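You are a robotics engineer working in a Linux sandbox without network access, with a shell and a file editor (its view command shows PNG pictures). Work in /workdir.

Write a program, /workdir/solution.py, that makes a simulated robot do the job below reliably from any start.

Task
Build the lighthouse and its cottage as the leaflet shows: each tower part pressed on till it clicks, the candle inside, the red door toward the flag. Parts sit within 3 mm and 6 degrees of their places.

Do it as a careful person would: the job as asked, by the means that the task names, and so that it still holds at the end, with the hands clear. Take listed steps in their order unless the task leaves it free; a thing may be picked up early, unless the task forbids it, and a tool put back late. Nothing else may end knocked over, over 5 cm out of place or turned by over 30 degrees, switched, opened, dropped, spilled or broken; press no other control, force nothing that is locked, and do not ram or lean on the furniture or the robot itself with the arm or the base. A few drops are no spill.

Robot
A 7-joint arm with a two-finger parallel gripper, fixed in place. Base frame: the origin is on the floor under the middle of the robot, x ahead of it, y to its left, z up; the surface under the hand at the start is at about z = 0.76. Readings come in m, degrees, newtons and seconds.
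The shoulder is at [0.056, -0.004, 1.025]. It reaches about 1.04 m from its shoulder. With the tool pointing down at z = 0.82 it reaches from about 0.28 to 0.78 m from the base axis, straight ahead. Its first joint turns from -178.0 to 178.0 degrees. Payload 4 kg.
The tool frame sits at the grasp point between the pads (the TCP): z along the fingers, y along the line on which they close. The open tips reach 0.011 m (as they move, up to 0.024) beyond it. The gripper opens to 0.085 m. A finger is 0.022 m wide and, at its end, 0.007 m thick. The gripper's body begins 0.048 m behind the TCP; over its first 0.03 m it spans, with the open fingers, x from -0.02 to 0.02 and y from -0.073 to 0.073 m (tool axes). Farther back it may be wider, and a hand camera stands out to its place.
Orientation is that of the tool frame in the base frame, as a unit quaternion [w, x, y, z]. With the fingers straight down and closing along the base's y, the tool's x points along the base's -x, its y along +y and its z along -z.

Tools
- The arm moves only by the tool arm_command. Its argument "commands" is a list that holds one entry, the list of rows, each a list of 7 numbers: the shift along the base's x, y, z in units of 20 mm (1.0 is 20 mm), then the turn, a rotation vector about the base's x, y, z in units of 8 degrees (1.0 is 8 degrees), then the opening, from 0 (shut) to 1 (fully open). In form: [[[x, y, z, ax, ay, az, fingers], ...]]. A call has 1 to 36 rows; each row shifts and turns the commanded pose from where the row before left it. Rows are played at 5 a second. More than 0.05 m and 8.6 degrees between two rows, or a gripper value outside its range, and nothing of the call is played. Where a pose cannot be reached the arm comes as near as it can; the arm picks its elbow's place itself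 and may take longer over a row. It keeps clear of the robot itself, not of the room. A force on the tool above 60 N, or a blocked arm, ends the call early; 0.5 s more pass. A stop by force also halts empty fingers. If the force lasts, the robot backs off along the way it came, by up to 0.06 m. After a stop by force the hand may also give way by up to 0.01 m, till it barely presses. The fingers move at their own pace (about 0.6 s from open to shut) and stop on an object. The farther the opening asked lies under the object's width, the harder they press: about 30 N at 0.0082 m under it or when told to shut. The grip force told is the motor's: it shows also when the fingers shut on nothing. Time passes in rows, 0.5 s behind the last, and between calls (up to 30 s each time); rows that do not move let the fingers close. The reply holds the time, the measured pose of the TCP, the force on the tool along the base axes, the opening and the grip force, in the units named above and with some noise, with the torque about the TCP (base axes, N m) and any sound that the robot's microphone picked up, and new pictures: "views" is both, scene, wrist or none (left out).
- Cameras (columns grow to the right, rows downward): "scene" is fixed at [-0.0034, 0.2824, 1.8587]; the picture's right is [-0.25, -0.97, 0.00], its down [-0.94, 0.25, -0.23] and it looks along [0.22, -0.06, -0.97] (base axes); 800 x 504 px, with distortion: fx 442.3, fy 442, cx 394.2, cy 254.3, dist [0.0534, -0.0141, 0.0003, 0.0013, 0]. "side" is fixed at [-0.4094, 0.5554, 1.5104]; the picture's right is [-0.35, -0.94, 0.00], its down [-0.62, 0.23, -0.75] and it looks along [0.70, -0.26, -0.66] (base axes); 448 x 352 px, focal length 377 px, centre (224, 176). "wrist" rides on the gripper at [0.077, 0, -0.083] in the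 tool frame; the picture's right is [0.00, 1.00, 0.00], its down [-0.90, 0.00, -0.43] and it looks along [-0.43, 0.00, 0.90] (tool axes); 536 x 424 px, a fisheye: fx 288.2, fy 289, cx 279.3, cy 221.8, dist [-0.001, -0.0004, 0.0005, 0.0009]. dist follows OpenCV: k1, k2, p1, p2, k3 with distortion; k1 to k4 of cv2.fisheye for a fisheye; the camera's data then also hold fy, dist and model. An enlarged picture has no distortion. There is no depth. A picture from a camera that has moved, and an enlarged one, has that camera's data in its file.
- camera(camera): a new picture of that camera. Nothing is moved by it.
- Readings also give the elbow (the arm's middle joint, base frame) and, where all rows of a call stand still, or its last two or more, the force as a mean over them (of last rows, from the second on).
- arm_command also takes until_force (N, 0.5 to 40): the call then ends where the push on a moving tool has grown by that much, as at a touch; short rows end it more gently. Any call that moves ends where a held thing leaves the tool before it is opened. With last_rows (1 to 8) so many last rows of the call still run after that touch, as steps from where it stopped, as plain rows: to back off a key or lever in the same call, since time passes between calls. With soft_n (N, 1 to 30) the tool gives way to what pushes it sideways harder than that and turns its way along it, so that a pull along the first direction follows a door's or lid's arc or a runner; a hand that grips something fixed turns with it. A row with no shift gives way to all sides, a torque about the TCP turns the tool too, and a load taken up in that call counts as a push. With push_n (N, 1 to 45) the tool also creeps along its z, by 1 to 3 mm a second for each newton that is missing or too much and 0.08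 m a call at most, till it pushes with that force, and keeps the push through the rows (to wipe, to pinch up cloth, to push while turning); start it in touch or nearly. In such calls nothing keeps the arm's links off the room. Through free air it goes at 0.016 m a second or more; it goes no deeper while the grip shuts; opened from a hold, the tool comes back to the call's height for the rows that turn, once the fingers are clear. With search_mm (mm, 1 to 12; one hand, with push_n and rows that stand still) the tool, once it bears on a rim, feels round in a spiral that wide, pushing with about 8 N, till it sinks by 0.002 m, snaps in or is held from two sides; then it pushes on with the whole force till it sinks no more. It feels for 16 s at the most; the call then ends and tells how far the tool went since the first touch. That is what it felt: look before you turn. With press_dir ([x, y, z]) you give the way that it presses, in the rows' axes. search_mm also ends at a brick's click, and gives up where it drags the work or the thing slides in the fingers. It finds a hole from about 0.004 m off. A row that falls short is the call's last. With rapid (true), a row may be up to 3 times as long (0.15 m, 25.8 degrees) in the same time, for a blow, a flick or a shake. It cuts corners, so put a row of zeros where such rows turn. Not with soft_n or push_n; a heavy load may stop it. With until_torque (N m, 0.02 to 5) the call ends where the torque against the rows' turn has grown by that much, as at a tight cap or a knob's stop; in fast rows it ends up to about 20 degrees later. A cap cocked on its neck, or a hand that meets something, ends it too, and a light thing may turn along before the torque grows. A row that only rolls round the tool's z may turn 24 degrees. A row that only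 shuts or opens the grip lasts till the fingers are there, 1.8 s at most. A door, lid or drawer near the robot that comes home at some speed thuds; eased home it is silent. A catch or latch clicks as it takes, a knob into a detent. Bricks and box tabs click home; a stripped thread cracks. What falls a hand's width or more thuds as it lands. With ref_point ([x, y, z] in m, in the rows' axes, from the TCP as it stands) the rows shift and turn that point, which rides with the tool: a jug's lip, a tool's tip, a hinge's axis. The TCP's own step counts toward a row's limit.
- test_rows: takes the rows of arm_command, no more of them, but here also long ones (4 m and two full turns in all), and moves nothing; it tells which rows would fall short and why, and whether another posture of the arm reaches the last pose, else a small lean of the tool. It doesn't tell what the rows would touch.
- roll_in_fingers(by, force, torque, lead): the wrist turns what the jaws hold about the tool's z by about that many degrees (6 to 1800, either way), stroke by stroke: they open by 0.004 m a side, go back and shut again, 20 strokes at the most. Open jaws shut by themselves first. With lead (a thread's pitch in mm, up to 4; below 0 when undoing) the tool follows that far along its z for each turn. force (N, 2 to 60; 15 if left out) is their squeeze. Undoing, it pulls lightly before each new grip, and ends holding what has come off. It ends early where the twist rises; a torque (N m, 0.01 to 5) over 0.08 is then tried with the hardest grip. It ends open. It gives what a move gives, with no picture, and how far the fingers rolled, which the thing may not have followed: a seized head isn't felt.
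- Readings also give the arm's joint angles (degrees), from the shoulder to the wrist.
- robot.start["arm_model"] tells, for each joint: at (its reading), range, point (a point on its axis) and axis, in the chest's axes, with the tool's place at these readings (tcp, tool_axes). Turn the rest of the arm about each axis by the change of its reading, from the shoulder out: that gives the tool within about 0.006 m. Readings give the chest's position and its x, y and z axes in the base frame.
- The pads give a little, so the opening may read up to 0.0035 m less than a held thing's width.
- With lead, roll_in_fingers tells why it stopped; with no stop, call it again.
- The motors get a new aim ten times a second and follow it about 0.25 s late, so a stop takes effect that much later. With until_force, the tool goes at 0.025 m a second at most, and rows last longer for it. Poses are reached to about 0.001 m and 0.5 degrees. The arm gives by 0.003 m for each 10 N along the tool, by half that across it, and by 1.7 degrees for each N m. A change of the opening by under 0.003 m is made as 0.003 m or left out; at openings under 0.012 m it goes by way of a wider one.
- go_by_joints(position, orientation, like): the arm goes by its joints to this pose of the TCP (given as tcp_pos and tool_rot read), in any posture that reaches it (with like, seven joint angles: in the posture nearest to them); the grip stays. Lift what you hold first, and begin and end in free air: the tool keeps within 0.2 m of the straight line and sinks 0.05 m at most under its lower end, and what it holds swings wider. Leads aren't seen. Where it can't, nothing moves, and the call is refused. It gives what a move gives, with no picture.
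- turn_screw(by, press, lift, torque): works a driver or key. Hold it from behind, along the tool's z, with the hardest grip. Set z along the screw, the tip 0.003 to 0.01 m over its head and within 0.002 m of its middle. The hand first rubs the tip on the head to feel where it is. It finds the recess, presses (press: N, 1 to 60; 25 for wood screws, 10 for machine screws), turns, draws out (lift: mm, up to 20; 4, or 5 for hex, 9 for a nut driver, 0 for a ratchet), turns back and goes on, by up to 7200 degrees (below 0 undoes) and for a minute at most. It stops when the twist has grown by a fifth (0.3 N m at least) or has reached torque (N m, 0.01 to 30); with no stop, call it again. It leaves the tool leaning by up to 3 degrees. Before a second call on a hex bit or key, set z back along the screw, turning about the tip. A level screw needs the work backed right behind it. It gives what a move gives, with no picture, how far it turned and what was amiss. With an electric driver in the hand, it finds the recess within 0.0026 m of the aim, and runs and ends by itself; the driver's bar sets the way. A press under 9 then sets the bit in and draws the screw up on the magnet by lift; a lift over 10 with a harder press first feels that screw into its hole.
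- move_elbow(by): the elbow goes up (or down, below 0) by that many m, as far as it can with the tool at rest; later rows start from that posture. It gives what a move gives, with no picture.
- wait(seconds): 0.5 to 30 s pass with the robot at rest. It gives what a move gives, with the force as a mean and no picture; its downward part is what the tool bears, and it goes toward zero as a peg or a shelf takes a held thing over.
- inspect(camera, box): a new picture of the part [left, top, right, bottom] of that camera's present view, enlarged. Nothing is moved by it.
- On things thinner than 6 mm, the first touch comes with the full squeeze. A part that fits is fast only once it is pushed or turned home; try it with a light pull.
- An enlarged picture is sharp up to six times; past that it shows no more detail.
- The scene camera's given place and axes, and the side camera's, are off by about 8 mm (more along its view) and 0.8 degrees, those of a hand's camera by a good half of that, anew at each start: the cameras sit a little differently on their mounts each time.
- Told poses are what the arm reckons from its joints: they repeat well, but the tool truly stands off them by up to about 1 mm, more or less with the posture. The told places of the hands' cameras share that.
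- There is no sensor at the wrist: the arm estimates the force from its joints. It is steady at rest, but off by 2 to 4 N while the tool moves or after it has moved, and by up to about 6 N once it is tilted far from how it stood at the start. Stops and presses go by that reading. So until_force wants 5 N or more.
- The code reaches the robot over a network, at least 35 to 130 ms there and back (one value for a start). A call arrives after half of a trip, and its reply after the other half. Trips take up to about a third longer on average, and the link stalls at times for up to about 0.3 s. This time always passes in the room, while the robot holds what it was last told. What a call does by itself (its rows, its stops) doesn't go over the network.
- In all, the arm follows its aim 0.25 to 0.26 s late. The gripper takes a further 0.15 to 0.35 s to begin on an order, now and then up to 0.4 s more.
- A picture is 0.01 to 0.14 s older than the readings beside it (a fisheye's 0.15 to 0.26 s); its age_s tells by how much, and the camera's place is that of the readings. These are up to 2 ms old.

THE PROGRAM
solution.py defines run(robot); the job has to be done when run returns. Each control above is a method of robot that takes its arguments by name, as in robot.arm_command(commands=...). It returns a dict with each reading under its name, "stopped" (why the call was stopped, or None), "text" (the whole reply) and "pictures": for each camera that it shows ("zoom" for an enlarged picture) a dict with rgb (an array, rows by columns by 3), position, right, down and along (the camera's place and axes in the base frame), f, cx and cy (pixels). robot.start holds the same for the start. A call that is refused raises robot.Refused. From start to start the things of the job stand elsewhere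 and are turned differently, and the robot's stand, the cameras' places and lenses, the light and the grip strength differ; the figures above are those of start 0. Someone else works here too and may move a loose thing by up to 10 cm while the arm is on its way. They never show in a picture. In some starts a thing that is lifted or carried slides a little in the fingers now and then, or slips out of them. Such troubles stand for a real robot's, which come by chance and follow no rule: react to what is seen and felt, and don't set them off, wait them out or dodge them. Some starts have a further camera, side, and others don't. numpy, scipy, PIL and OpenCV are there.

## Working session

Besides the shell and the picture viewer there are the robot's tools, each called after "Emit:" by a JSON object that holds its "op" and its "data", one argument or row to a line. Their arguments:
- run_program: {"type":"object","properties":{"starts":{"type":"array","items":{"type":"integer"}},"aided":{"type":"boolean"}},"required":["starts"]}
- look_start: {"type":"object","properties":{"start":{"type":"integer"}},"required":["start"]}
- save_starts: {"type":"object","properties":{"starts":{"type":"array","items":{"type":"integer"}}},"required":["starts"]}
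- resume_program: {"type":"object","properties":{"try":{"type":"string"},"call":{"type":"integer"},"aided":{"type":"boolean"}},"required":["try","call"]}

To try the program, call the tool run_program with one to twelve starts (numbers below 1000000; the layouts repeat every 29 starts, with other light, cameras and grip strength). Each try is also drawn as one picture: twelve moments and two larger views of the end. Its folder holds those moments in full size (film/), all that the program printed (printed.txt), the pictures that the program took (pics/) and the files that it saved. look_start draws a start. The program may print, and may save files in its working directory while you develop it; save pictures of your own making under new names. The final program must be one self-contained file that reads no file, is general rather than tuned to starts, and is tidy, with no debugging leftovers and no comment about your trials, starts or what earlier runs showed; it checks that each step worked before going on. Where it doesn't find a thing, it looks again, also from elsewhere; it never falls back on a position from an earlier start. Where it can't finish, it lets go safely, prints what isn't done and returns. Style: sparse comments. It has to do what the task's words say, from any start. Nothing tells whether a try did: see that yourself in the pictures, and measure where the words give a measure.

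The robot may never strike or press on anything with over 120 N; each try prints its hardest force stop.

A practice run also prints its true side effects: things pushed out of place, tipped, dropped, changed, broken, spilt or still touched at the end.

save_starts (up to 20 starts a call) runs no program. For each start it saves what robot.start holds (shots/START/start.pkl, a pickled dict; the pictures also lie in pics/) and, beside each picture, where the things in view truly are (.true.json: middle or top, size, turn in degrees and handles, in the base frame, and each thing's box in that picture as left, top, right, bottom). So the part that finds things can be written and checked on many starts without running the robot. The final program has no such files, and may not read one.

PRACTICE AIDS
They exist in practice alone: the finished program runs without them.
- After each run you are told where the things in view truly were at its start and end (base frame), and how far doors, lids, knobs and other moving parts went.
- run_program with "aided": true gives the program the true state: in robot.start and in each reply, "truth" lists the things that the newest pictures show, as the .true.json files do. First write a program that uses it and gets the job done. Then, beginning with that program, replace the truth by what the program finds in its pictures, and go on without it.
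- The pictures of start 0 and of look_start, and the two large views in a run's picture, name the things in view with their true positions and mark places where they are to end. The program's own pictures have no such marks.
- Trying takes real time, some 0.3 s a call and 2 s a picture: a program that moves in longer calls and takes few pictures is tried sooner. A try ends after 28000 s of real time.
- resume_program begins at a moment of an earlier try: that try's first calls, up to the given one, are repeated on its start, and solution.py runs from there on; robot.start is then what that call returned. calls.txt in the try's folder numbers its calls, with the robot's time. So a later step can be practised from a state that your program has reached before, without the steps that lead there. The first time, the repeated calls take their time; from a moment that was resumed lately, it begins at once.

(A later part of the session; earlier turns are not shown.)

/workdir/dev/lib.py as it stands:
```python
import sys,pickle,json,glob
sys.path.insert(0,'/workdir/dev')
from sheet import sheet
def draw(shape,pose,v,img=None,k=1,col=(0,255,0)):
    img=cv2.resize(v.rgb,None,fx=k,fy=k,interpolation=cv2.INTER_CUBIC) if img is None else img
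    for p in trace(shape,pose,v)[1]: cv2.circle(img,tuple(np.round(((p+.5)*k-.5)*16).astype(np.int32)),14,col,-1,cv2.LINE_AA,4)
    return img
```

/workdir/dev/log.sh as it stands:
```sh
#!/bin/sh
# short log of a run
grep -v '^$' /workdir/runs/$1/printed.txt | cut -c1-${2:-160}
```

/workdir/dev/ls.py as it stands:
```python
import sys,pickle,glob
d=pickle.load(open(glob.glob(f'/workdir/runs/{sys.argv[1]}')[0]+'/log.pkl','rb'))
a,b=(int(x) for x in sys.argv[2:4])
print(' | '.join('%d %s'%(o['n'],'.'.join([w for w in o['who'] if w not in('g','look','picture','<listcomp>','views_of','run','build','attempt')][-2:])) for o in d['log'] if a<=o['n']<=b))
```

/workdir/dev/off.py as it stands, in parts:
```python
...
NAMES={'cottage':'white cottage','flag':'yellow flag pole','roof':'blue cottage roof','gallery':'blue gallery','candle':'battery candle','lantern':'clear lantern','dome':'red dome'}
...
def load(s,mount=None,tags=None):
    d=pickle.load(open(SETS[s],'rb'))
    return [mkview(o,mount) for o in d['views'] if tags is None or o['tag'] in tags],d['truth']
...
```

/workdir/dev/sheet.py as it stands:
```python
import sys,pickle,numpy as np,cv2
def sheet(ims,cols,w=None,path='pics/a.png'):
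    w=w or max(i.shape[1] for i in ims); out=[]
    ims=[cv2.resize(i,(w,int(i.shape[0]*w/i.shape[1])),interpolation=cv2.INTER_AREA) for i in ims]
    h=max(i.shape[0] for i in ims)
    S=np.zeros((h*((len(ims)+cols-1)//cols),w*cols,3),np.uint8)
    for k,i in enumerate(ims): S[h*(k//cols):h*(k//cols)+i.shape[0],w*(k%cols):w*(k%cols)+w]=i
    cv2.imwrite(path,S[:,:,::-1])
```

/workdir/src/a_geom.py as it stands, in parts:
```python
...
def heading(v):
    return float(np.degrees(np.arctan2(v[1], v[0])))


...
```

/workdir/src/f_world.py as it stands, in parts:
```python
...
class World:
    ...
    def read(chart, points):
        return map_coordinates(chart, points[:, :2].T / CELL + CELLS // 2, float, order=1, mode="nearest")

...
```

```bash
cd /workdir; dev/log.sh 016_start1 200 | sed -n 1,140p
```

```text
  18   25 gauge True [ 1.2 -0.5  0.4] -0.1 mount [-0.   0.2  0. ] [-2.2 -1.9  1.8]
  30   41 survey 32s boards 2 holder True missing []
  30   41 == cottage
  36   78  confirm cottage True d[0.2 0.4 0.5] tilt 0.4/0 yaw -150/-149.0 0.52
  36   78  to_seat w56 pitch 0 tip [0. 0. 8.] | tilt 0 roll -76 op 74 c0.00 | tilt 0 roll 17 op 74 c0.00 | 0.79 0.1s
  41   87  reach d[0.1 0.4 0.7] tilt 0.3/0 yaw -150/-149.0 tool err [-0.3  0.2  0.7] F [-1.3 -1.3  1.6] q [ 21.  62.  12.  50. -11.  69. -71.]
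  42   89  took gap 55.9
  46   96  island True [0.4 0.  0.2] -0.1 0.74
  47   96  grasp change [-0.5  0.1 -0.4] [0.5 1.  0.4] 0.59 d[ 0.   0.5 -0.2] tilt 0.8/0 yaw -37/-37.0
  50  100  grasp change [-0.1  0.2  0.1] [ 0.   0.2 -0.1] 0.61 d[-0.3  0.2  0.5] tilt 0.3/1 yaw -37/-37.0
  54  103  lined up [ 0.4 -0.4 12.8] 0.3 F [-1.6  0.2  1. ]
  56  108    push 11 False [0.2 0.3 0.6] F [-3.   0.3  9.6]
  56  108  slid True [0.2 0.3 0.6] F [-3.   0.3  9.6]
  60  114 == cottage
  69  125  confirm cottage True d[-0.5  0.6  0.8] tilt 0.4/0 yaw -37/-36.0 0.56 seat [0.3 0.2 0.4 0.6]
  69  125 == flag
  75  133  confirm flag True d[-0.1  0.9 -0.4] tilt 90.0/90 yaw 72/72.0 0.49
  75  133  to_seat NONE 0.1s
  75  133  to_board w8 pitch 90 tip [ 1. -2.  8.] | tilt 6 roll -27 op 25 c0.25 | tilt 10 roll 102 op 25 c0.03 | 3.27 0.7s
  86  147  reach d[-0.4  0.5  0. ] tilt 88.9/90 yaw 70/72.0 tool err [ 0.2 -0.2 -0.1] F [-1.4  1.   1.3] q [ 18.  72.  29.  29. -21.  84. -24.]
  90  152 TROUBLE in attempt : the fingers missed it
  90  152 == flag
  96  160  confirm flag True d[-0.1  1.1  0. ] tilt 90.0/90 yaw 71/71.0 0.44
  96  160  to_seat NONE 0.0s
  96  160  to_board w13 pitch 90 tip [ 1. -2. 32.] | tilt 5 roll -26 op 31 c0.09 | tilt 10 roll 101 op 31 c0.04 | 3.46 0.3s
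 104  171  reach d[-0.2  1.1  0.1] tilt 89.9/90 yaw 71/71.0 tool err [-0.2 -0.   0.3] F [-0.6 -0.3  0.3] q [ 11.  71.  23.  31. -27.  79. -17.]
 105  172  took gap 12.9
 109  180  grasp change [-0.1  0.  -0.5] [ 0.6 -0.5  0.2] 0.56 d[ 0.3  0.4 -0.5] tilt 90.4/90 yaw -150/-150.0
 115  188  RESTAGED flag
 115  188 == flag
 122  199  confirm flag True d[-0.4  0.5 -0. ] tilt 90.1/90 yaw -149/-149.0 0.56
 122  199  to_seat w13 pitch 60 tip [ 0. -1. 32.] | tilt 30 roll -80 op 31 c0.21 | tilt 60 roll -92 op 31 c0.00 | 4.26 0.5s
 130  211  reach d[-0.6  0.6  0.2] tilt 89.8/90 yaw -149/-149.0 tool err [0.1 0.3 0. ] F [ 0.7 -1.   0.2] q [ 52.  61.  33.  69.   2.  56. -95.]
 131  212  took gap 12.9
 135  219  island True [-0.5  0.6 -0.3] 0.4 0.63
 136  219  grasp change [-0.1  0.   0.4] [0.6 1.6 0.5] 0.56 d[-1.   1.8  0.5] tilt 1.6/0 yaw -158/-157.0
 139  222  grasp change [-0.2  0.1 -0.3] [0.4 0.3 0.1] 0.51 d[-0.9  1.   0. ] tilt 0.5/1 yaw -157/-156.0
 143  226  lined up [ 0.2  0.6 21.1] 0.3 F [0.1 0.1 1.6]
 145  230    push 11 False [0.1 0.  0.6] F [0.8 0.2 4.6]
 145  230  slid True [0.1 0.  0.6] F [0.8 0.2 4.6]
 149  236 == flag
 155  248  confirm flag True d[-0.4  0.9  0. ] tilt 0.2/0 yaw -157/-157.0 0.55 seat [  0.2  -0.6   0.2 120.6]
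 166  261  reach d[-0.4  0.7  0.1] tilt 0.1/0 yaw -158/-157.0 tool err [-0.3  1.1 -0.1] F [-0.3  0.2 -0.3] q [ 45.  41.   8.  84.  -6.  55. -44.]
 167  262  took gap 6.5
 176  276  turned flag
 176  276 == flag
 182  284  confirm flag True d[-0.4  1.3  0.9] tilt 0.2/0 yaw -68/-68.0 0.47 seat [ 0.2  0.4  0.2 31.8]
 188  293  reach d[-0.4  1.2  0.9] tilt 0.2/0 yaw -68/-68.0 tool err [ 0.3  0.1 -0.1] F [-1.1  0.3  1.4] q [ 41.  41.   1.  84.  -1.  55. -73.]
 189  295  took gap 9.1
 195  302  turned flag
 195  302 == flag
 201  310  confirm flag True d[-0.3  0.5  0.6] tilt 0.2/0 yaw -37/-37.0 0.53 seat [0.5 0.  0.2 0.8]
 201  310 == roof
 207  321  confirm roof True d[0.  0.3 0.3] tilt 0.3/0 yaw 50/50.0 0.49
 207  321  to_seat w60 pitch 0 tip [0. 0. 2.] | tilt 0 roll -43 op 78 c0.00 | tilt 0 roll 18 op 78 c0.00 | 0.58 0.1s
 216  332  reach d[-0.   0.3  0.4] tilt 0.4/0 yaw 50/50.0 tool err [ 0.3 -0.1  0.7] F [ 0.2 -0.5  1.4] q [  3.  62.   0.  50.  -0.  67. -43.]
 217  333  took gap 60.0
 221  341  island True [ 0.8 -0.7 -0.1] -0.1 0.72
 222  341  grasp change [-1.1  0.2  0.1] [-0.1 -1.1  0.3] 0.50 d[-0.   0.2 -0.1] tilt 0.9/0 yaw 143/143.0
 225  346  grasp change [ 0.  -0.3 -0. ] [ 0.1 -0.1  0. ] 0.57 d[-1.   0.8  0.5] tilt 0.1/1 yaw 143/143.0
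 229  350  lined up [ 0.4 -0.6 11.4] 0.2 F [-2.4 -0.7  0.8]
 231  354    push 11 False [-0.8  0.5  0.3] F [-0.7  0.3  9. ]
 231  354  slid True [-0.8  0.5  0.3] F [-0.7  0.3  9. ]
 235  360 == roof
 241  368  confirm roof True d[-0.7  0.8  0.5] tilt 0.7/0 yaw 143/143.0 0.52 seat [0.7 0.7 0.7 0. ]
 241  368 == large white storey
 247  379  confirm large white storey True d[-0.2  1.   1.4] tilt 0.2/0 yaw 45/-43.0 0.53
 247  379  to_seat w56 pitch 0 tip [ 0.  0. 10.] | tilt 0 roll -16 op 74 c0.00 | tilt 0 roll 9 op 74 c0.06 | 0.50 0.1s
 254  389  reach d[-0.1  1.1  1.1] tilt 0.2/0 yaw 45/-43.0 tool err [ 0.   0.4 -0. ] F [-1.4  0.3  0.2] q [ 60.  68. -17.  38.  16.  76. -26.]
 255  390  took gap 56.2
 259  395  island True [ 0.1 -0.6  0.8] -0.1 0.67
 260  395  grasp change [ 0.1 -0.1 -0.3] [-0.6  0.6 -0. ] 0.61 d[-0.1  0.8  1.1] tilt 0.8/1 yaw 53/-35.0
 263  399  grasp change [-0.   0.1 -0.1] [-0.1 -0.   0. ] 0.64 d[0.3 0.8 1. ] tilt 0.2/0 yaw 53/-35.0
 266  402  lined up [-0.2 -0.2 11.2] 0.4 F [-0.3 -0.1  0.2]
 268  406    push 11 False [0.  0.3 1.1] F [-0.4  1.1 10.7]
 268  406  slid True [0.  0.3 1.1] F [-0.4  1.1 10.7]
 269  409    stop: None heard: snap F [-2.5, -0.5, 20.3] gap 0.0562
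 269  409    push 22 False [ 0.   0.3 -0.2] F [-2.5 -0.5 20.3]
 270  411  press True 1 [ 0.   0.4 -0.1] 0.4
 273  415 == large white storey
 279  424  confirm large white storey True d[0.1 0.9 0.2] tilt 0.3/0 yaw 53/-35.0 0.60 seat [ 0.6 -0.1  0.3  0. ]
 279  424 == large red storey
 285  436  confirm large red storey True d[-0.1  1.2  1. ] tilt 0.3/0 yaw 0/170.0 0.53
 285  436  to_seat w52 pitch 0 tip [ 0.  0. 10.] | tilt 0 roll 2 op 70 c0.00 | tilt 0 roll -6 op 70 c0.00 | 0.42 0.1s
 292  446  reach d[-0.1  1.1  1.1] tilt 0.3/0 yaw -0/170.0 tool err [0.4 0.4 0. ] F [-2.2 -1.7  1.5] q [ 74.  61. -10.  51.   9.  68.  -7.]
 293  448  took gap 52.1
 297  454  island True [-0.1 -0.5  0.7] -0.1 0.72
 298  454  grasp change [ 0.2  0.  -0.5] [0.5 0.2 0. ] 0.62 d[-0.1  0.2  0.5] tilt 0.3/0 yaw -37/133.0
 301  457  grasp change [-0.2  0.1 -0.2] [-0.1 -0.1  0. ] 0.61 d[-0.1  0.3  0.8] tilt 0.1/0 yaw -37/133.0
 301  457  lined up [-0.1 -0.2 11.6] 0.1 F [-0.8 -0.3  0.8]
 303  462    push 11 False [0.2 0.4 1.4] F [ 1.8  0.  10.5]
 303  462  slid True [0.2 0.4 1.4] F [ 1.8  0.  10.5]
 304  464    stop: None heard: snap F [0.6, 0.4, 20.9] gap 0.0521
 304  464    push 22 False [-0.2  0.   0.2] F [ 0.6  0.4 20.9]
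 305  467  press True 2 [-0.2  0.2  0.3] 0.7
 308  471 == large red storey
 314  478  confirm large red storey True d[0.1 0.7 0.2] tilt 0.5/0 yaw -37/133.0 0.57 seat [ 0.3 -0.   0.5  0. ]
 314  478 == small white storey
 320  489  confirm small white storey True d[-0.2  1.   2.2] tilt 0.3/0 yaw 32/-149.0 0.51
 320  489  to_seat w48 pitch 15 tip [ 1.  2. 10.] | tilt 15 roll 14 op 66 c0.00 | tilt 15 roll -21 op 66 c0.00 | 1.25 0.2s
 326  498  reach d[-0.2  0.9  2.2] tilt 0.4/0 yaw 32/-149.0 tool err [-0.3  0.2  0.1] F [0.2 1.  2.1] q [ 76.  61. -12.  55.  10.  51.   6.]
 327  500  took gap 48.3
 331  506  island True [-0.2 -0.3  0.9] -0.2 0.72
 332  506  grasp change [0.1 0.  0.9] [-0.6  0.7 -0.2] 0.55 d[-0.7  0.1  0. ] tilt 1.1/1 yaw -37/143.0
 335  509  grasp change [-0.2  0.  -0.3] [-0.  -0.2 -0. ] 0.60 d[-0.4  0.6  0.3] tilt 0.2/0 yaw -37/143.0
 336  510  lined up [-0.  -0.1 11.5] 0.4 F [-1.2 -1.   0.9]
 338  515    push 11 False [ 0.4 -0.   1.2] F [ 0.3 -1.1 10. ]
 338  515  slid True [ 0.4 -0.   1.2] F [ 0.3 -1.1 10. ]
 339  517    stop: None heard: snap F [-0.8, -1.3, 20.6] gap 0.0483
 339  517    push 22 False [ 0.3 -0.2 -0.1] F [-0.8 -1.3 20.6]
 340  520  press True 3 [-0.1 -0.5  0. ] 0.9
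 343  524 == small white storey
 349  531  confirm small white storey True d[-0.2  0.6  0.5] tilt 0.4/0 yaw 50/143.0 0.58 seat [0.3 0.1 0.4 3. ]
 349  531 == small red storey
 355  541  confirm small red storey True d[-0.3  0.6 -0.2] tilt 22.4/22 yaw -2/-80.0 0.51
 355  541  to_seat w44 pitch 0 tip [ 0.  0. 10.] | tilt 22 roll 74 op 62 c0.00 | tilt 0 roll -6 op 62 c0.00 | 0.75 0.1s
 363  553  reach d[-0.3  0.5 -0.2] tilt 22.3/22 yaw -1/-80.0 tool err [ 0.  -0.3 -0.6] F [ 0.3 -1.2  1.7] q [ 24.  55. -45.  93.  20.  41.  64.]
 364  555  took gap 44.5
 369  565  island True [ 0.  -0.3  1.2] -0.0 0.75
 370  565  grasp change [ 0.2  0.3 -0. ] [-0.4 -0.7  0. ] 0.60 d[0.1 0.5 0.6] tilt 0.8/1 yaw -97/-171.0
 373  568  grasp change [ 0.3 -0.2  0.2] [ 0.1  0.2 -0. ] 0.59 d[-0.6  1.   1. ] tilt 0.3/0 yaw -97/-171.0
 377  572  lined up [ 0.2 -0.  10.4] 0.1 F [-0.4  0.   1. ]
 379  576    push 11 False [ 0.4 -0.   1. ] F [-2.9 -0.5 11.2]
 379  576  slid True [ 0.4 -0.   1. ] F [-2.9 -0.5 11.2]
 380  579    stop: None heard: snap F [-2.1, -0.1, 21.4] gap 0.0445
 380  579    push 22 False [ 0.  -0.6  0. ] F [-2.1 -0.1 21.4]
 381  581    stop: None heard: pop, pop F [0.7, 0.4, 2.6] gap 0.0445
 381  581  press False 2 [-0.1 -1.3 -0.1] 1.1
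 382  582    stop: None heard: snap F [0.4, -0.2, 3.7] gap 0.0445
 384  586 == small red storey
 390  593  confirm small red storey True d[-0.4  0.7  0.4] tilt 0.3/0 yaw -97/-171.0 0.62 seat [ 0.6 -0.3  0.3  0. ]
 398  604  reach d[-0.4  0.6  0.6] tilt 0.2/0 yaw -97/-171.0 tool err [-0.  -0.6 -0.4] F [-1.  -1.2  0.7] q [ 59.  43.  22.  68. -16.  72.   0.]
 399  606  took gap 44.5
 400  608    push 22 False [-0.6  0.4 -0.6] F [-1.6 -0.4 22.7]
 401  611    push 28 False [-0.5  0.4 -0.7] F [-1.9 -1.  28.3]
 402  614    push 34 False [-0.5  0.3 -0.8] F [-3.5 -1.  34.9]
 403  616    push 40 False [-0.4 -0.2 -2.4] F [-1.4 -0.1 41.3]
 404  619  press False 3 [-1.6 -1.1 -0.4] 1.2
 407  623  PRESSED AGAIN
 407  623 == small red storey
```

```bash
cd /workdir; cat dev/exp.sh dev/res.py; ls dev; ls runs; cat runs/016_start1/calls.txt | head -20; cat dev/p1.py; cat dev/off.py
```

```text
#!/bin/sh
cd /workdir; cat src/*.py dev/res.py dev/$1.py > solution.py; python3 -m py_compile solution.py

import pickle,sys
np.set_printoptions(precision=1, suppress=True, linewidth=200)
class R2:
    def __init__(s,r,n):
        s.r=r; st=pickle.load(open(f'/workdir/shots/{n}/start.pkl','rb')); s.start=st; s.now=r.start
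    def __getattr__(s,k): return getattr(s.r,k)
def resumed(robot,n,run,opening):
    r=R2(robot,n); b=Builder(r); a=b.arm; a.note(r.now); a.aim=a.told; a.opening=opening
    a.mount=Pose(*pickle.load(open(f'/workdir/runs/{run}/log.pkl','rb'))['mount'])
    return r,b,a
def brief(r,p0):
    print(r['clock'],'d',(np.array(r['tcp_pos'])-p0.p)*1e3,'rot',np.degrees(rotvec(told_pose(r).R@p0.R.T)),'F',r['contact_force'],'M',r['moment'],r.get('heard'),str(r['stopped'])[:80],flush=True)
b0.py
ba.py
ba2.py
base0.py
boards.pkl
c1.py
c2.py
c3.py
c4.py
c5.py
c6.py
c7.py
c8.py
dims.py
e1.py
e2.py
e3.py
e4.py
ed.py
exp.sh
fix2.pkl
g1.py
g2.py
g3.py
g4.py
g5.py
g6.py
g7.py
g8.py
g9.py
k1.py
lib.py
log.sh
ls.py
mounts.pkl
off.py
p1.py
p2.py
p3.py
p4.py
res.py
rz.py
rz2.py
s1.py
seen.pkl
sheet.py
spy.py
stock0.pkl
stock10.pkl
stock11.pkl
stock13.pkl
stock14.pkl
stock16.pkl
stock19.pkl
stock3.pkl
stock6.pkl
stock9.pkl
sum.py
v.py
vis0.py
x1.py
x2.py
002_start1
003_start1
004_start2
005_start2
006_start2
007_start2
008_start0
008_start9
009_start10
009_start11
009_start13
009_start14
009_start16
009_start19
009_start3
009_start6
010_start0
010_start6
011_start0
011_start6
012_start6
013_start6
014_start0
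014_start6
015_start6
016_start1
016_start10
016_start19
016_start2
016_start3
016_start4
016_start5
016_start9
1 0.2 s inspect
2 0.5 s test_rows
3 6.8 s arm_command
4 6.8 s inspect
5 6.9 s inspect
6 7.7 s test_rows
7 11.2 s arm_command
8 11.3 s inspect
9 11.5 s test_rows
10 14.6 s arm_command
11 14.7 s inspect
12 16.3 s move_elbow
13 16.4 s test_rows
14 21.7 s arm_command
15 21.8 s inspect
16 21.9 s test_rows
17 25.1 s arm_command
18 25.1 s inspect
19 27.3 s test_rows
20 30.0 s arm_command
exec(open('/workdir/dev/off.py').read())
def desc(m,pose):
    if not m: return 'NONE'
    f=lambda s:'tilt %.0f roll %.0f op %.0f c%.2f'%(angle(s.tool.R[:,2],-Z),roll_of(s.tool),s.opening*1e3,s.cost)
    tip=m.grasp(Z*tip_reach(m.width))
    return 'w%.0f pitch %.0f tip %s | %s | %s | %.2f'%(m.width*1e3,angle(m.grasp.R[:,2],-Z),(tip*1e3).round(),f(m.take),f(m.leave),m.cost)
for s in [int(a) for a in sys.argv[1:]]:
    w,m=mkworld(s); V,T=load(s,m); w.map_table([v for v in V if v.tag in('wide','tower board','cottage board')])
    f=f'dev/stock{s}.pkl'
    if not os.path.exists(f):
        take_stock(w.parts,[([v for v in V if v.tag==n],b.p,.23) for n,b in zip(('tower board','cottage board'),w.boards)],w)
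        for p in w.parts:
            vs=[v for v in V if v.tag==tname(p)][:2]
            if vs: p.pose=sightings_of(p,vs,p.pose(p.shape.middle),.021,w)[0][1]
        print(' '.join('%s %.0f'%(p.name[:7],1e3*np.linalg.norm(p.pose(p.shape.middle)-T[tname(p)]['centre'])) for p in w.parts))
        pickle.dump([(p.pose.R,p.pose.p) for p in w.parts],open(f,'wb'))
    for p,q in zip(w.parts,pickle.load(open(f,'rb'))): p.pose=Pose(*q)
    del V
    pl=Planner(w,Kinematics(pickle.load(open(f'shots/{s}/start.pkl','rb')))); print('==',s)
    for p in w.parts:
        for k in range(3):
            t0=time.time(); mv=pl.to_seat(p,(4 if p.stands else 5.5) if k==0 else 10); t1=time.time()
            if mv is None or mv.cost>2 or t1-t0>3 or k: print('%-13s T%.0f'%(p.name[:13],angle(p.pose.R[:,2],Z)),desc(mv,p.pose),'%.1fs'%(t1-t0),flush=True)
            if mv: break
            mv=pl.to_board(p); print('   stage',desc(mv,p.pose),'%.1fs'%(time.time()-t1),flush=True)
            if not mv: break
            p.pose=mv.target
        p.placed=True; p.pose=w.island@p.seat
import glob,sys,pickle,time,json,os
os.chdir('/workdir')
for f in sorted(glob.glob('src/*.py')): exec(compile(open(f).read(),f,'exec'))
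exec(open('dev/lib.py').read())
np.set_printoptions(precision=2,suppress=True,linewidth=200)
NAMES={'cottage':'white cottage','flag':'yellow flag pole','roof':'blue cottage roof','gallery':'blue gallery','candle':'battery candle','lantern':'clear lantern','dome':'red dome'}
def tname(p): return NAMES.get(p.name,p.name)
SETS={int(p.split('start')[1].split('/')[0]):p for p in sorted(glob.glob('runs/00[89]_start*/views.pkl'))}
def mkview(o,mount=None):
    v=View(o['pic']); v.tag=o.get('tag')
    if o['kw']['camera']=='wrist':
        R=o['told'][0]; v.tool=Pose(R,v.told.p-R@CAMERA.p); v.gap=o['gap']
        if mount is not None: v.correct(mount)
    return v
def load(s,mount=None,tags=None):
    d=pickle.load(open(SETS[s],'rb'))
    return [mkview(o,mount) for o in d['views'] if tags is None or o['tag'] in tags],d['truth']
def mkworld(s):
    M=pickle.load(open('dev/mounts.pkl','rb'))[s]; B=pickle.load(open('dev/boards.pkl','rb'))[s]
    w=World(); w.island=Pose(*M[2:]); w.boards=[Pose(*b) for b in B]; b=w.boards[1]
    k=1 if b.R[0,0]>0 else -1; w.holder=b@Pose(None,[.095*k,.075*k,0]); return w,Pose(*M[:2])
def runviews(run,ns=None):
    from PIL import Image
    r=glob.glob(f'runs/{run}')[0]; d=pickle.load(open(r+'/log.pkl','rb')); m=Pose(*d['mount']) if d['mount'] else None; out={}
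    files=sorted(glob.glob(r+'/pics/*_zoom.png'),key=lambda f:int(f.split('/')[-1].split('_')[0]))
    for o,fn in zip(d['log'],files):
        if ns is None or o['n'] in ns:
            o['pic']['rgb']=np.array(Image.open(fn).convert('RGB')); v=mkview(o,m); v.T={t['name']:t for t in o['truth'] or []}; v.who=o['who']; out[o['n']]=v
    return out
```

```bash
cd /workdir; for r in runs/01[456]*; do echo "## $r"; grep -v '^$' $r/printed.txt | grep -B4 -A2 'turned flag' | grep -E 'confirm|took|reach' | sed 's/d\[[^]]*\]//; s/tool err.*q/q/' | cut -c1-120; done
```

```text
## runs/014_start0
## runs/014_start6
## runs/015_start6
## runs/016_start1
 155  248  confirm flag True  tilt 0.2/0 yaw -157/-157.0 0.55 seat [  0.2  -0.6   0.2 120.6]
 166  261  reach  tilt 0.1/0 yaw -158/-157.0 q [ 45.  41.   8.  84.  -6.  55. -44.]
 167  262  took gap 6.5
 182  284  confirm flag True  tilt 0.2/0 yaw -68/-68.0 0.47 seat [ 0.2  0.4  0.2 31.8]
 188  293  reach  tilt 0.2/0 yaw -68/-68.0 q [ 41.  41.   1.  84.  -1.  55. -73.]
 189  295  took gap 9.1
 201  310  confirm flag True  tilt 0.2/0 yaw -37/-37.0 0.53 seat [0.5 0.  0.2 0.8]
## runs/016_start10
 136  230  confirm flag True  tilt 0.2/0 yaw -160/-161.0 0.52 seat [  0.7   0.3   0.2 117.2]
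 142  238  reach  tilt 0.1/0 yaw -161/-161.0 q [ 41.  48.   0.  70.  -1.  62. -41.]
 143  240  took gap 8.4
 157  260  confirm flag True  tilt 0.1/0 yaw -40/-40.0 0.50 seat [0.6 0.  0.1 2.8]
## runs/016_start19
 111  194  confirm flag True  tilt 0.2/0 yaw 43/43.0 0.53 seat [ 0.5 -0.8  0.2 89.7]
 119  206  reach  tilt 0.1/0 yaw 43/43.0 q [42. 35. -8. 98.  6. 48. 26.]
 120  208  took gap 8.6
 132  226  confirm flag True  tilt 0.1/0 yaw -46/-45.0 0.51 seat [ 0.8 -1.   0.1  0.9]
## runs/016_start2
 201  347  confirm flag True  tilt 0.1/0 yaw 29/30.0 0.52 seat [ 0.8 -1.   0.1 73.9]
 207  357  reach  tilt 0.1/0 yaw 29/30.0 q [ 63.  40.  13.  88. -10.  54.   7.]
 208  358  took gap 8.7
 221  380  confirm flag True  tilt 0.0/0 yaw -50/-49.0 0.46 seat [0.6 0.1 0.  5. ]
 228  392  reach  tilt 0.0/0 yaw -50/-49.0 q [ 43.  42. -22.  87.  18.  55.  26.]
 229  393  took gap 9.2
 243  412  confirm flag True  tilt 0.2/0 yaw -48/-47.0 0.41 seat [0.8 1.5 0.2 3.3]
 250  422  reach  tilt 0.0/0 yaw -47/-47.0 q [ 58.  39.   4.  88.  -3.  53. -65.]
 251  424  took gap 9.2
 263  442  confirm flag True  tilt 0.1/0 yaw -48/-47.0 0.47 seat [0.4 0.3 0.1 3. ]
## runs/016_start3
## runs/016_start4
 128  227  confirm flag True  tilt 0.3/0 yaw -145/-146.0 0.46 seat [  0.3   0.2   0.3 121.8]
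 138  240  reach  tilt 0.2/0 yaw -145/-146.0 q [ 36.  41.  -5.  85.   4.  54. -44.]
 139  242  took gap 6.8
 152  262  confirm flag True  tilt 0.0/0 yaw -56/-56.0 0.43 seat [ 0.4 -0.7  0.  33. ]
 159  272  reach  tilt 0.3/0 yaw -56/-56.0 q [ 47.  41.  13.  86. -10.  55. -53.]
 160  274  took gap 6.5
 175  294  confirm flag True  tilt 0.2/0 yaw -25/-24.0 0.48 seat [ 0.3 -1.   0.2  1.7]
## runs/016_start5
 155  253  confirm flag True  tilt 0.1/0 yaw 30/30.0 0.53 seat [ 0.3 -0.9  0.1 74.7]
 164  266  reach  tilt 0.2/0 yaw 30/30.0 q [ 37.  40. -17.  89.  14.  53. -14.]
 165  268  took gap 6.7
 177  287  confirm flag True  tilt 0.1/0 yaw -45/-44.0 0.50 seat [0.  0.2 0.1 0.1]
## runs/016_start9
 156  264  confirm flag True  tilt 0.2/0 yaw 134/134.0 0.49 seat [ 0.7 -0.6  0.2  5.8]
 164  276  reach  tilt 0.2/0 yaw 134/134.0 q [ 49.  51.  17.  65. -14.  66. -43.]
 165  277  took gap 8.7
 177  295  confirm flag True  tilt 0.3/0 yaw 110/110.0 0.50 seat [ 1.2 -0.5  0.3 29.5]
 185  308  reach  tilt 0.1/0 yaw 110/110.0 q [38. 51. -6. 64.  5. 65. 31.]
 186  309  took gap 9.3
 201  329  confirm flag True  tilt 0.2/0 yaw 140/140.0 0.43 seat [ 0.6 -0.1  0.2  0.4]
```

```bash
cd /workdir; dev/log.sh 016_start3 190 | sed -n 14,70p
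```

```text
  61  116 == cottage
  67  124  confirm cottage True d[-1.3 -1.1  0.5] tilt 0.4/0 yaw 49/48.0 0.58 seat [ 0.3 -0.1  0.4  0.3]
  67  124 == flag
  73  134  confirm flag True d[-1.8 -0.5 -0.3] tilt 90.2/90 yaw 174/174.0 0.59
  73  134  to_seat NONE 0.1s
  73  134  to_board NONE 0.9s
  73  134  to_seat NONE 0.1s
  73  134 TROUBLE in attempt : the fingers cannot get round it
  73  134 == flag
  79  146  confirm flag True d[-1.9 -0.6  0.1] tilt 90.1/90 yaw 174/174.0 0.58
  79  146  to_seat NONE 0.1s
  79  146  to_board w13 pitch 75 tip [ 0. -0. 28.] | tilt 21 roll 83 op 19 c0.98 | tilt 21 roll -8 op 24 c0.52 | 5.83 0.5s
  89  162  reach d[-1.9 -0.6  0.2] tilt 90.2/90 yaw 174/174.0 tool err [ 0.3 -0.1  0.6] F [ 1.2 -1.1 -1.4] q [-10.  74. -32.  32.  18.  61.  84.]
  90  163    stop: row 2: the held thing left the tool heard: None F [1.3, -0.7, 0.0] gap 0.0
  93  168 TROUBLE in attempt : the fingers missed it
  93  168 == flag
  99  176  confirm flag True d[-1.2  0.1 -0.7] tilt 89.9/90 yaw 174/174.0 0.57
  99  176  to_seat NONE 0.0s
  99  176  to_board NONE 0.3s
  99  176  to_seat NONE 0.2s
  99  176 TROUBLE in attempt : the fingers cannot get round it
  99  176 == flag
 105  187  confirm flag True d[-1.4 -0.  -0.5] tilt 90.0/90 yaw 174/174.0 0.57
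 105  187  to_seat NONE 0.0s
 105  187  to_board NONE 0.3s
 105  187  to_seat NONE 0.2s
 105  187 TROUBLE in attempt : the fingers cannot get round it
 105  187 == flag
 111  198  confirm flag True d[-1.3  0.  -0.2] tilt 90.0/90 yaw 174/174.0 0.57
 111  198  to_seat NONE 0.0s
 111  198  to_board NONE 0.3s
 111  198  to_seat NONE 0.1s
 111  198 TROUBLE in attempt : the fingers cannot get round it
 111  198 == flag
 117  210  confirm flag True d[-1.5  0.1 -0.6] tilt 89.9/90 yaw 174/174.0 0.53
 117  210  to_seat NONE 0.0s
 117  210  to_board NONE 0.3s
 117  210  to_seat w6 pitch 60 tip [ 1. -1. 50.] | tilt 32 roll -94 op 12 c1.54 | tilt 60 roll -36 op 24 c0.01 | 7.74 0.3s
 127  225 TROUBLE in attempt : the fingers met something
 127  225 == flag
 133  237  confirm flag True d[-1.5 -0.1 -0.5] tilt 89.8/90 yaw 174/174.0 0.56
 133  237  to_seat NONE 0.0s
 133  237  to_board NONE 0.3s
 133  237  to_seat NONE 0.2s
 133  237 TROUBLE in attempt : the fingers cannot get round it
 133  237 == flag
 139  249  confirm flag True d[-1.2  0.2 -0.5] tilt 90.0/90 yaw 174/174.0 0.57
 139  249  to_seat NONE 0.0s
 139  249  to_board NONE 0.3s
 139  249  to_seat NONE 0.2s
 139  249 TROUBLE in attempt : the fingers cannot get round it
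 139  249 == flag
 145  260  confirm flag True d[-1.2 -0.1 -0.6] tilt 89.9/90 yaw 174/174.0 0.55
 145  260  to_seat NONE 0.0s
 145  260  to_board NONE 0.3s
 145  260  to_seat NONE 0.2s
 145  260 TROUBLE in attempt : the fingers cannot get round it
```

```bash
cd /workdir; cat > dev/t1.py <<'E'
exec(open('/workdir/dev/off.py').read())
for s in range(20):
    f=f'shots/{s}/pics/000_scene.true.json'
    import glob
    g=glob.glob(f'shots/{s}/**/*scene*.true.json',recursive=True)
    if not g: print(s,'none'); continue
    T=json.load(open(g[0])); T=T if isinstance(T,list) else T.get('things',T)
    T={t['name']:t for t in T}
    t=T.get('yellow flag pole'); i=T['rocky island']
    far=max((np.hypot(*x['centre'][:2]),n) for n,x in T.items() if n in NAMES.values() or 'storey' in n)
    if t: print(s,'flag r %.3f head %.0f z %.3f yaw %.0f tilt %.0f'%(np.hypot(*t['centre'][:2]),heading(t['centre']),t['centre'][2],t['yaw'],t['tilt']),'island r %.2f'%np.hypot(*i['centre'][:2]),'far %.3f %s'%far,[(n[:9],x['tilt']) for n,x in T.items() if x.get('tilt',0)>3 and 'flag' not in n])
E
python3 dev/t1.py; python3 dev/v.py 2 700 016_start3 70 73 2>&1 | tail -2; cat dev/v.py
```

```text
0 flag r 0.637 head 11 z 0.773 yaw -46 tilt 90 island r 0.51 far 0.735 white cottage [('small whi', 18)]
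1 flag r 0.798 head 8 z 0.770 yaw 72 tilt 90 island r 0.62 far 0.798 yellow flag pole [('small red', 22), ('blue gall', 20)]
2 flag r 0.682 head 14 z 0.773 yaw -138 tilt 90 island r 0.60 far 0.730 small white storey [('blue cott', 17)]
3 flag r 0.840 head 2 z 0.764 yaw 174 tilt 90 island r 0.61 far 0.840 yellow flag pole [('small whi', 16), ('small red', 21), ('clear lan', 15)]
4 flag r 0.638 head 15 z 0.773 yaw -149 tilt 90 island r 0.61 far 0.787 white cottage [('large red', 14), ('red dome', 18)]
5 flag r 0.768 head 26 z 0.772 yaw 149 tilt 90 island r 0.60 far 0.768 yellow flag pole [('small red', 22), ('red dome', 17)]
6 flag r 0.739 head 19 z 0.773 yaw 38 tilt 90 island r 0.59 far 0.739 yellow flag pole [('large red', 17), ('small red', 18), ('clear lan', 23)]
7 flag r 0.592 head 14 z 0.770 yaw -69 tilt 90 island r 0.64 far 0.797 battery candle [('large whi', 16), ('large red', 17)]
8 flag r 0.726 head 30 z 0.770 yaw 92 tilt 90 island r 0.63 far 0.799 small white storey [('blue cott', 13)]
9 flag r 0.897 head 7 z 0.764 yaw 119 tilt 90 island r 0.61 far 0.897 yellow flag pole [('large whi', 17)]
10 flag r 0.869 head 8 z 0.766 yaw -82 tilt 83 island r 0.69 far 0.869 yellow flag pole [('large red', 14), ('red dome', 16)]
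11 flag r 0.695 head 18 z 0.773 yaw -83 tilt 90 island r 0.59 far 0.789 red dome [('clear lan', 25)]
12 flag r 0.689 head 17 z 0.773 yaw -104 tilt 90 island r 0.65 far 0.753 small white storey [('red dome', 17)]
13 flag r 0.586 head 8 z 0.773 yaw 83 tilt 90 island r 0.54 far 0.743 small white storey [('large whi', 10), ('large red', 19)]
14 flag r 0.725 head 15 z 0.773 yaw -82 tilt 90 island r 0.52 far 0.762 small white storey [('battery c', 27), ('small red', 23)]
15 flag r 0.819 head 16 z 0.773 yaw -22 tilt 90 island r 0.64 far 0.819 yellow flag pole [('small whi', 16), ('small red', 20)]
16 flag r 0.820 head 16 z 0.764 yaw 134 tilt 90 island r 0.60 far 0.820 yellow flag pole [('blue cott', 15), ('large red', 14), ('small whi', 19), ('clear lan', 25)]
17 flag r 0.731 head 12 z 0.772 yaw -62 tilt 90 island r 0.61 far 0.775 battery candle [('blue cott', 13), ('red dome', 16)]
18 flag r 0.655 head 7 z 0.772 yaw -55 tilt 90 island r 0.62 far 0.793 white cottage [('large whi', 14), ('small red', 17)]
19 flag r 0.611 head 7 z 0.773 yaw 5 tilt 90 island r 0.56 far 0.728 small white storey [('battery c', 91), ('blue cott', 12), ('small whi', 16), ('clear lan', 19)]
import sys,glob,pickle; sys.path.insert(0,'/workdir/dev')
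from sheet import *
from PIL import Image
import numpy as np
ims=[]
for a in sys.argv[3:]:
    if 'start' in a:
        r='/workdir/runs/'+a; files=sorted(glob.glob(r+'/pics/*_zoom.png'),key=lambda f:int(f.split('/')[-1].split('_')[0]))
        F=dict(zip([o['n'] for o in pickle.load(open(r+'/log.pkl','rb'))['log']],files)); continue
    ims.append(np.array(Image.open(F[int(a)]).convert('RGB')))
sheet(ims,int(sys.argv[1]),int(sys.argv[2]))
```

```bash
cd /workdir; dev/ls.py 2>/dev/null; python3 dev/ls.py 016_start3 20 74 | cut -c1-100 | tail -22
```

```text
22 <module>.survey | 25 <module>.survey | 28 <module>.survey | 31 <module>.survey | 34 locate.confir
```

```bash
cd /workdir; python3 dev/ls.py 016_start3 20 90 | fold -w 200;  python3 dev/v.py 3 500 016_start3 22 70 73
```

```text
22 <module>.survey | 25 <module>.survey | 28 <module>.survey | 31 <module>.survey | 34 locate.confirm | 37 locate.confirm | 40 take.reach_for | 49 fit_on.line_up | 50 line_up.look_at_load | 53 line_up
.look_at_load | 64 locate.confirm | 67 locate.confirm | 70 locate.confirm | 73 locate.confirm | 76 locate.confirm | 79 locate.confirm | 82 take.reach_for
```

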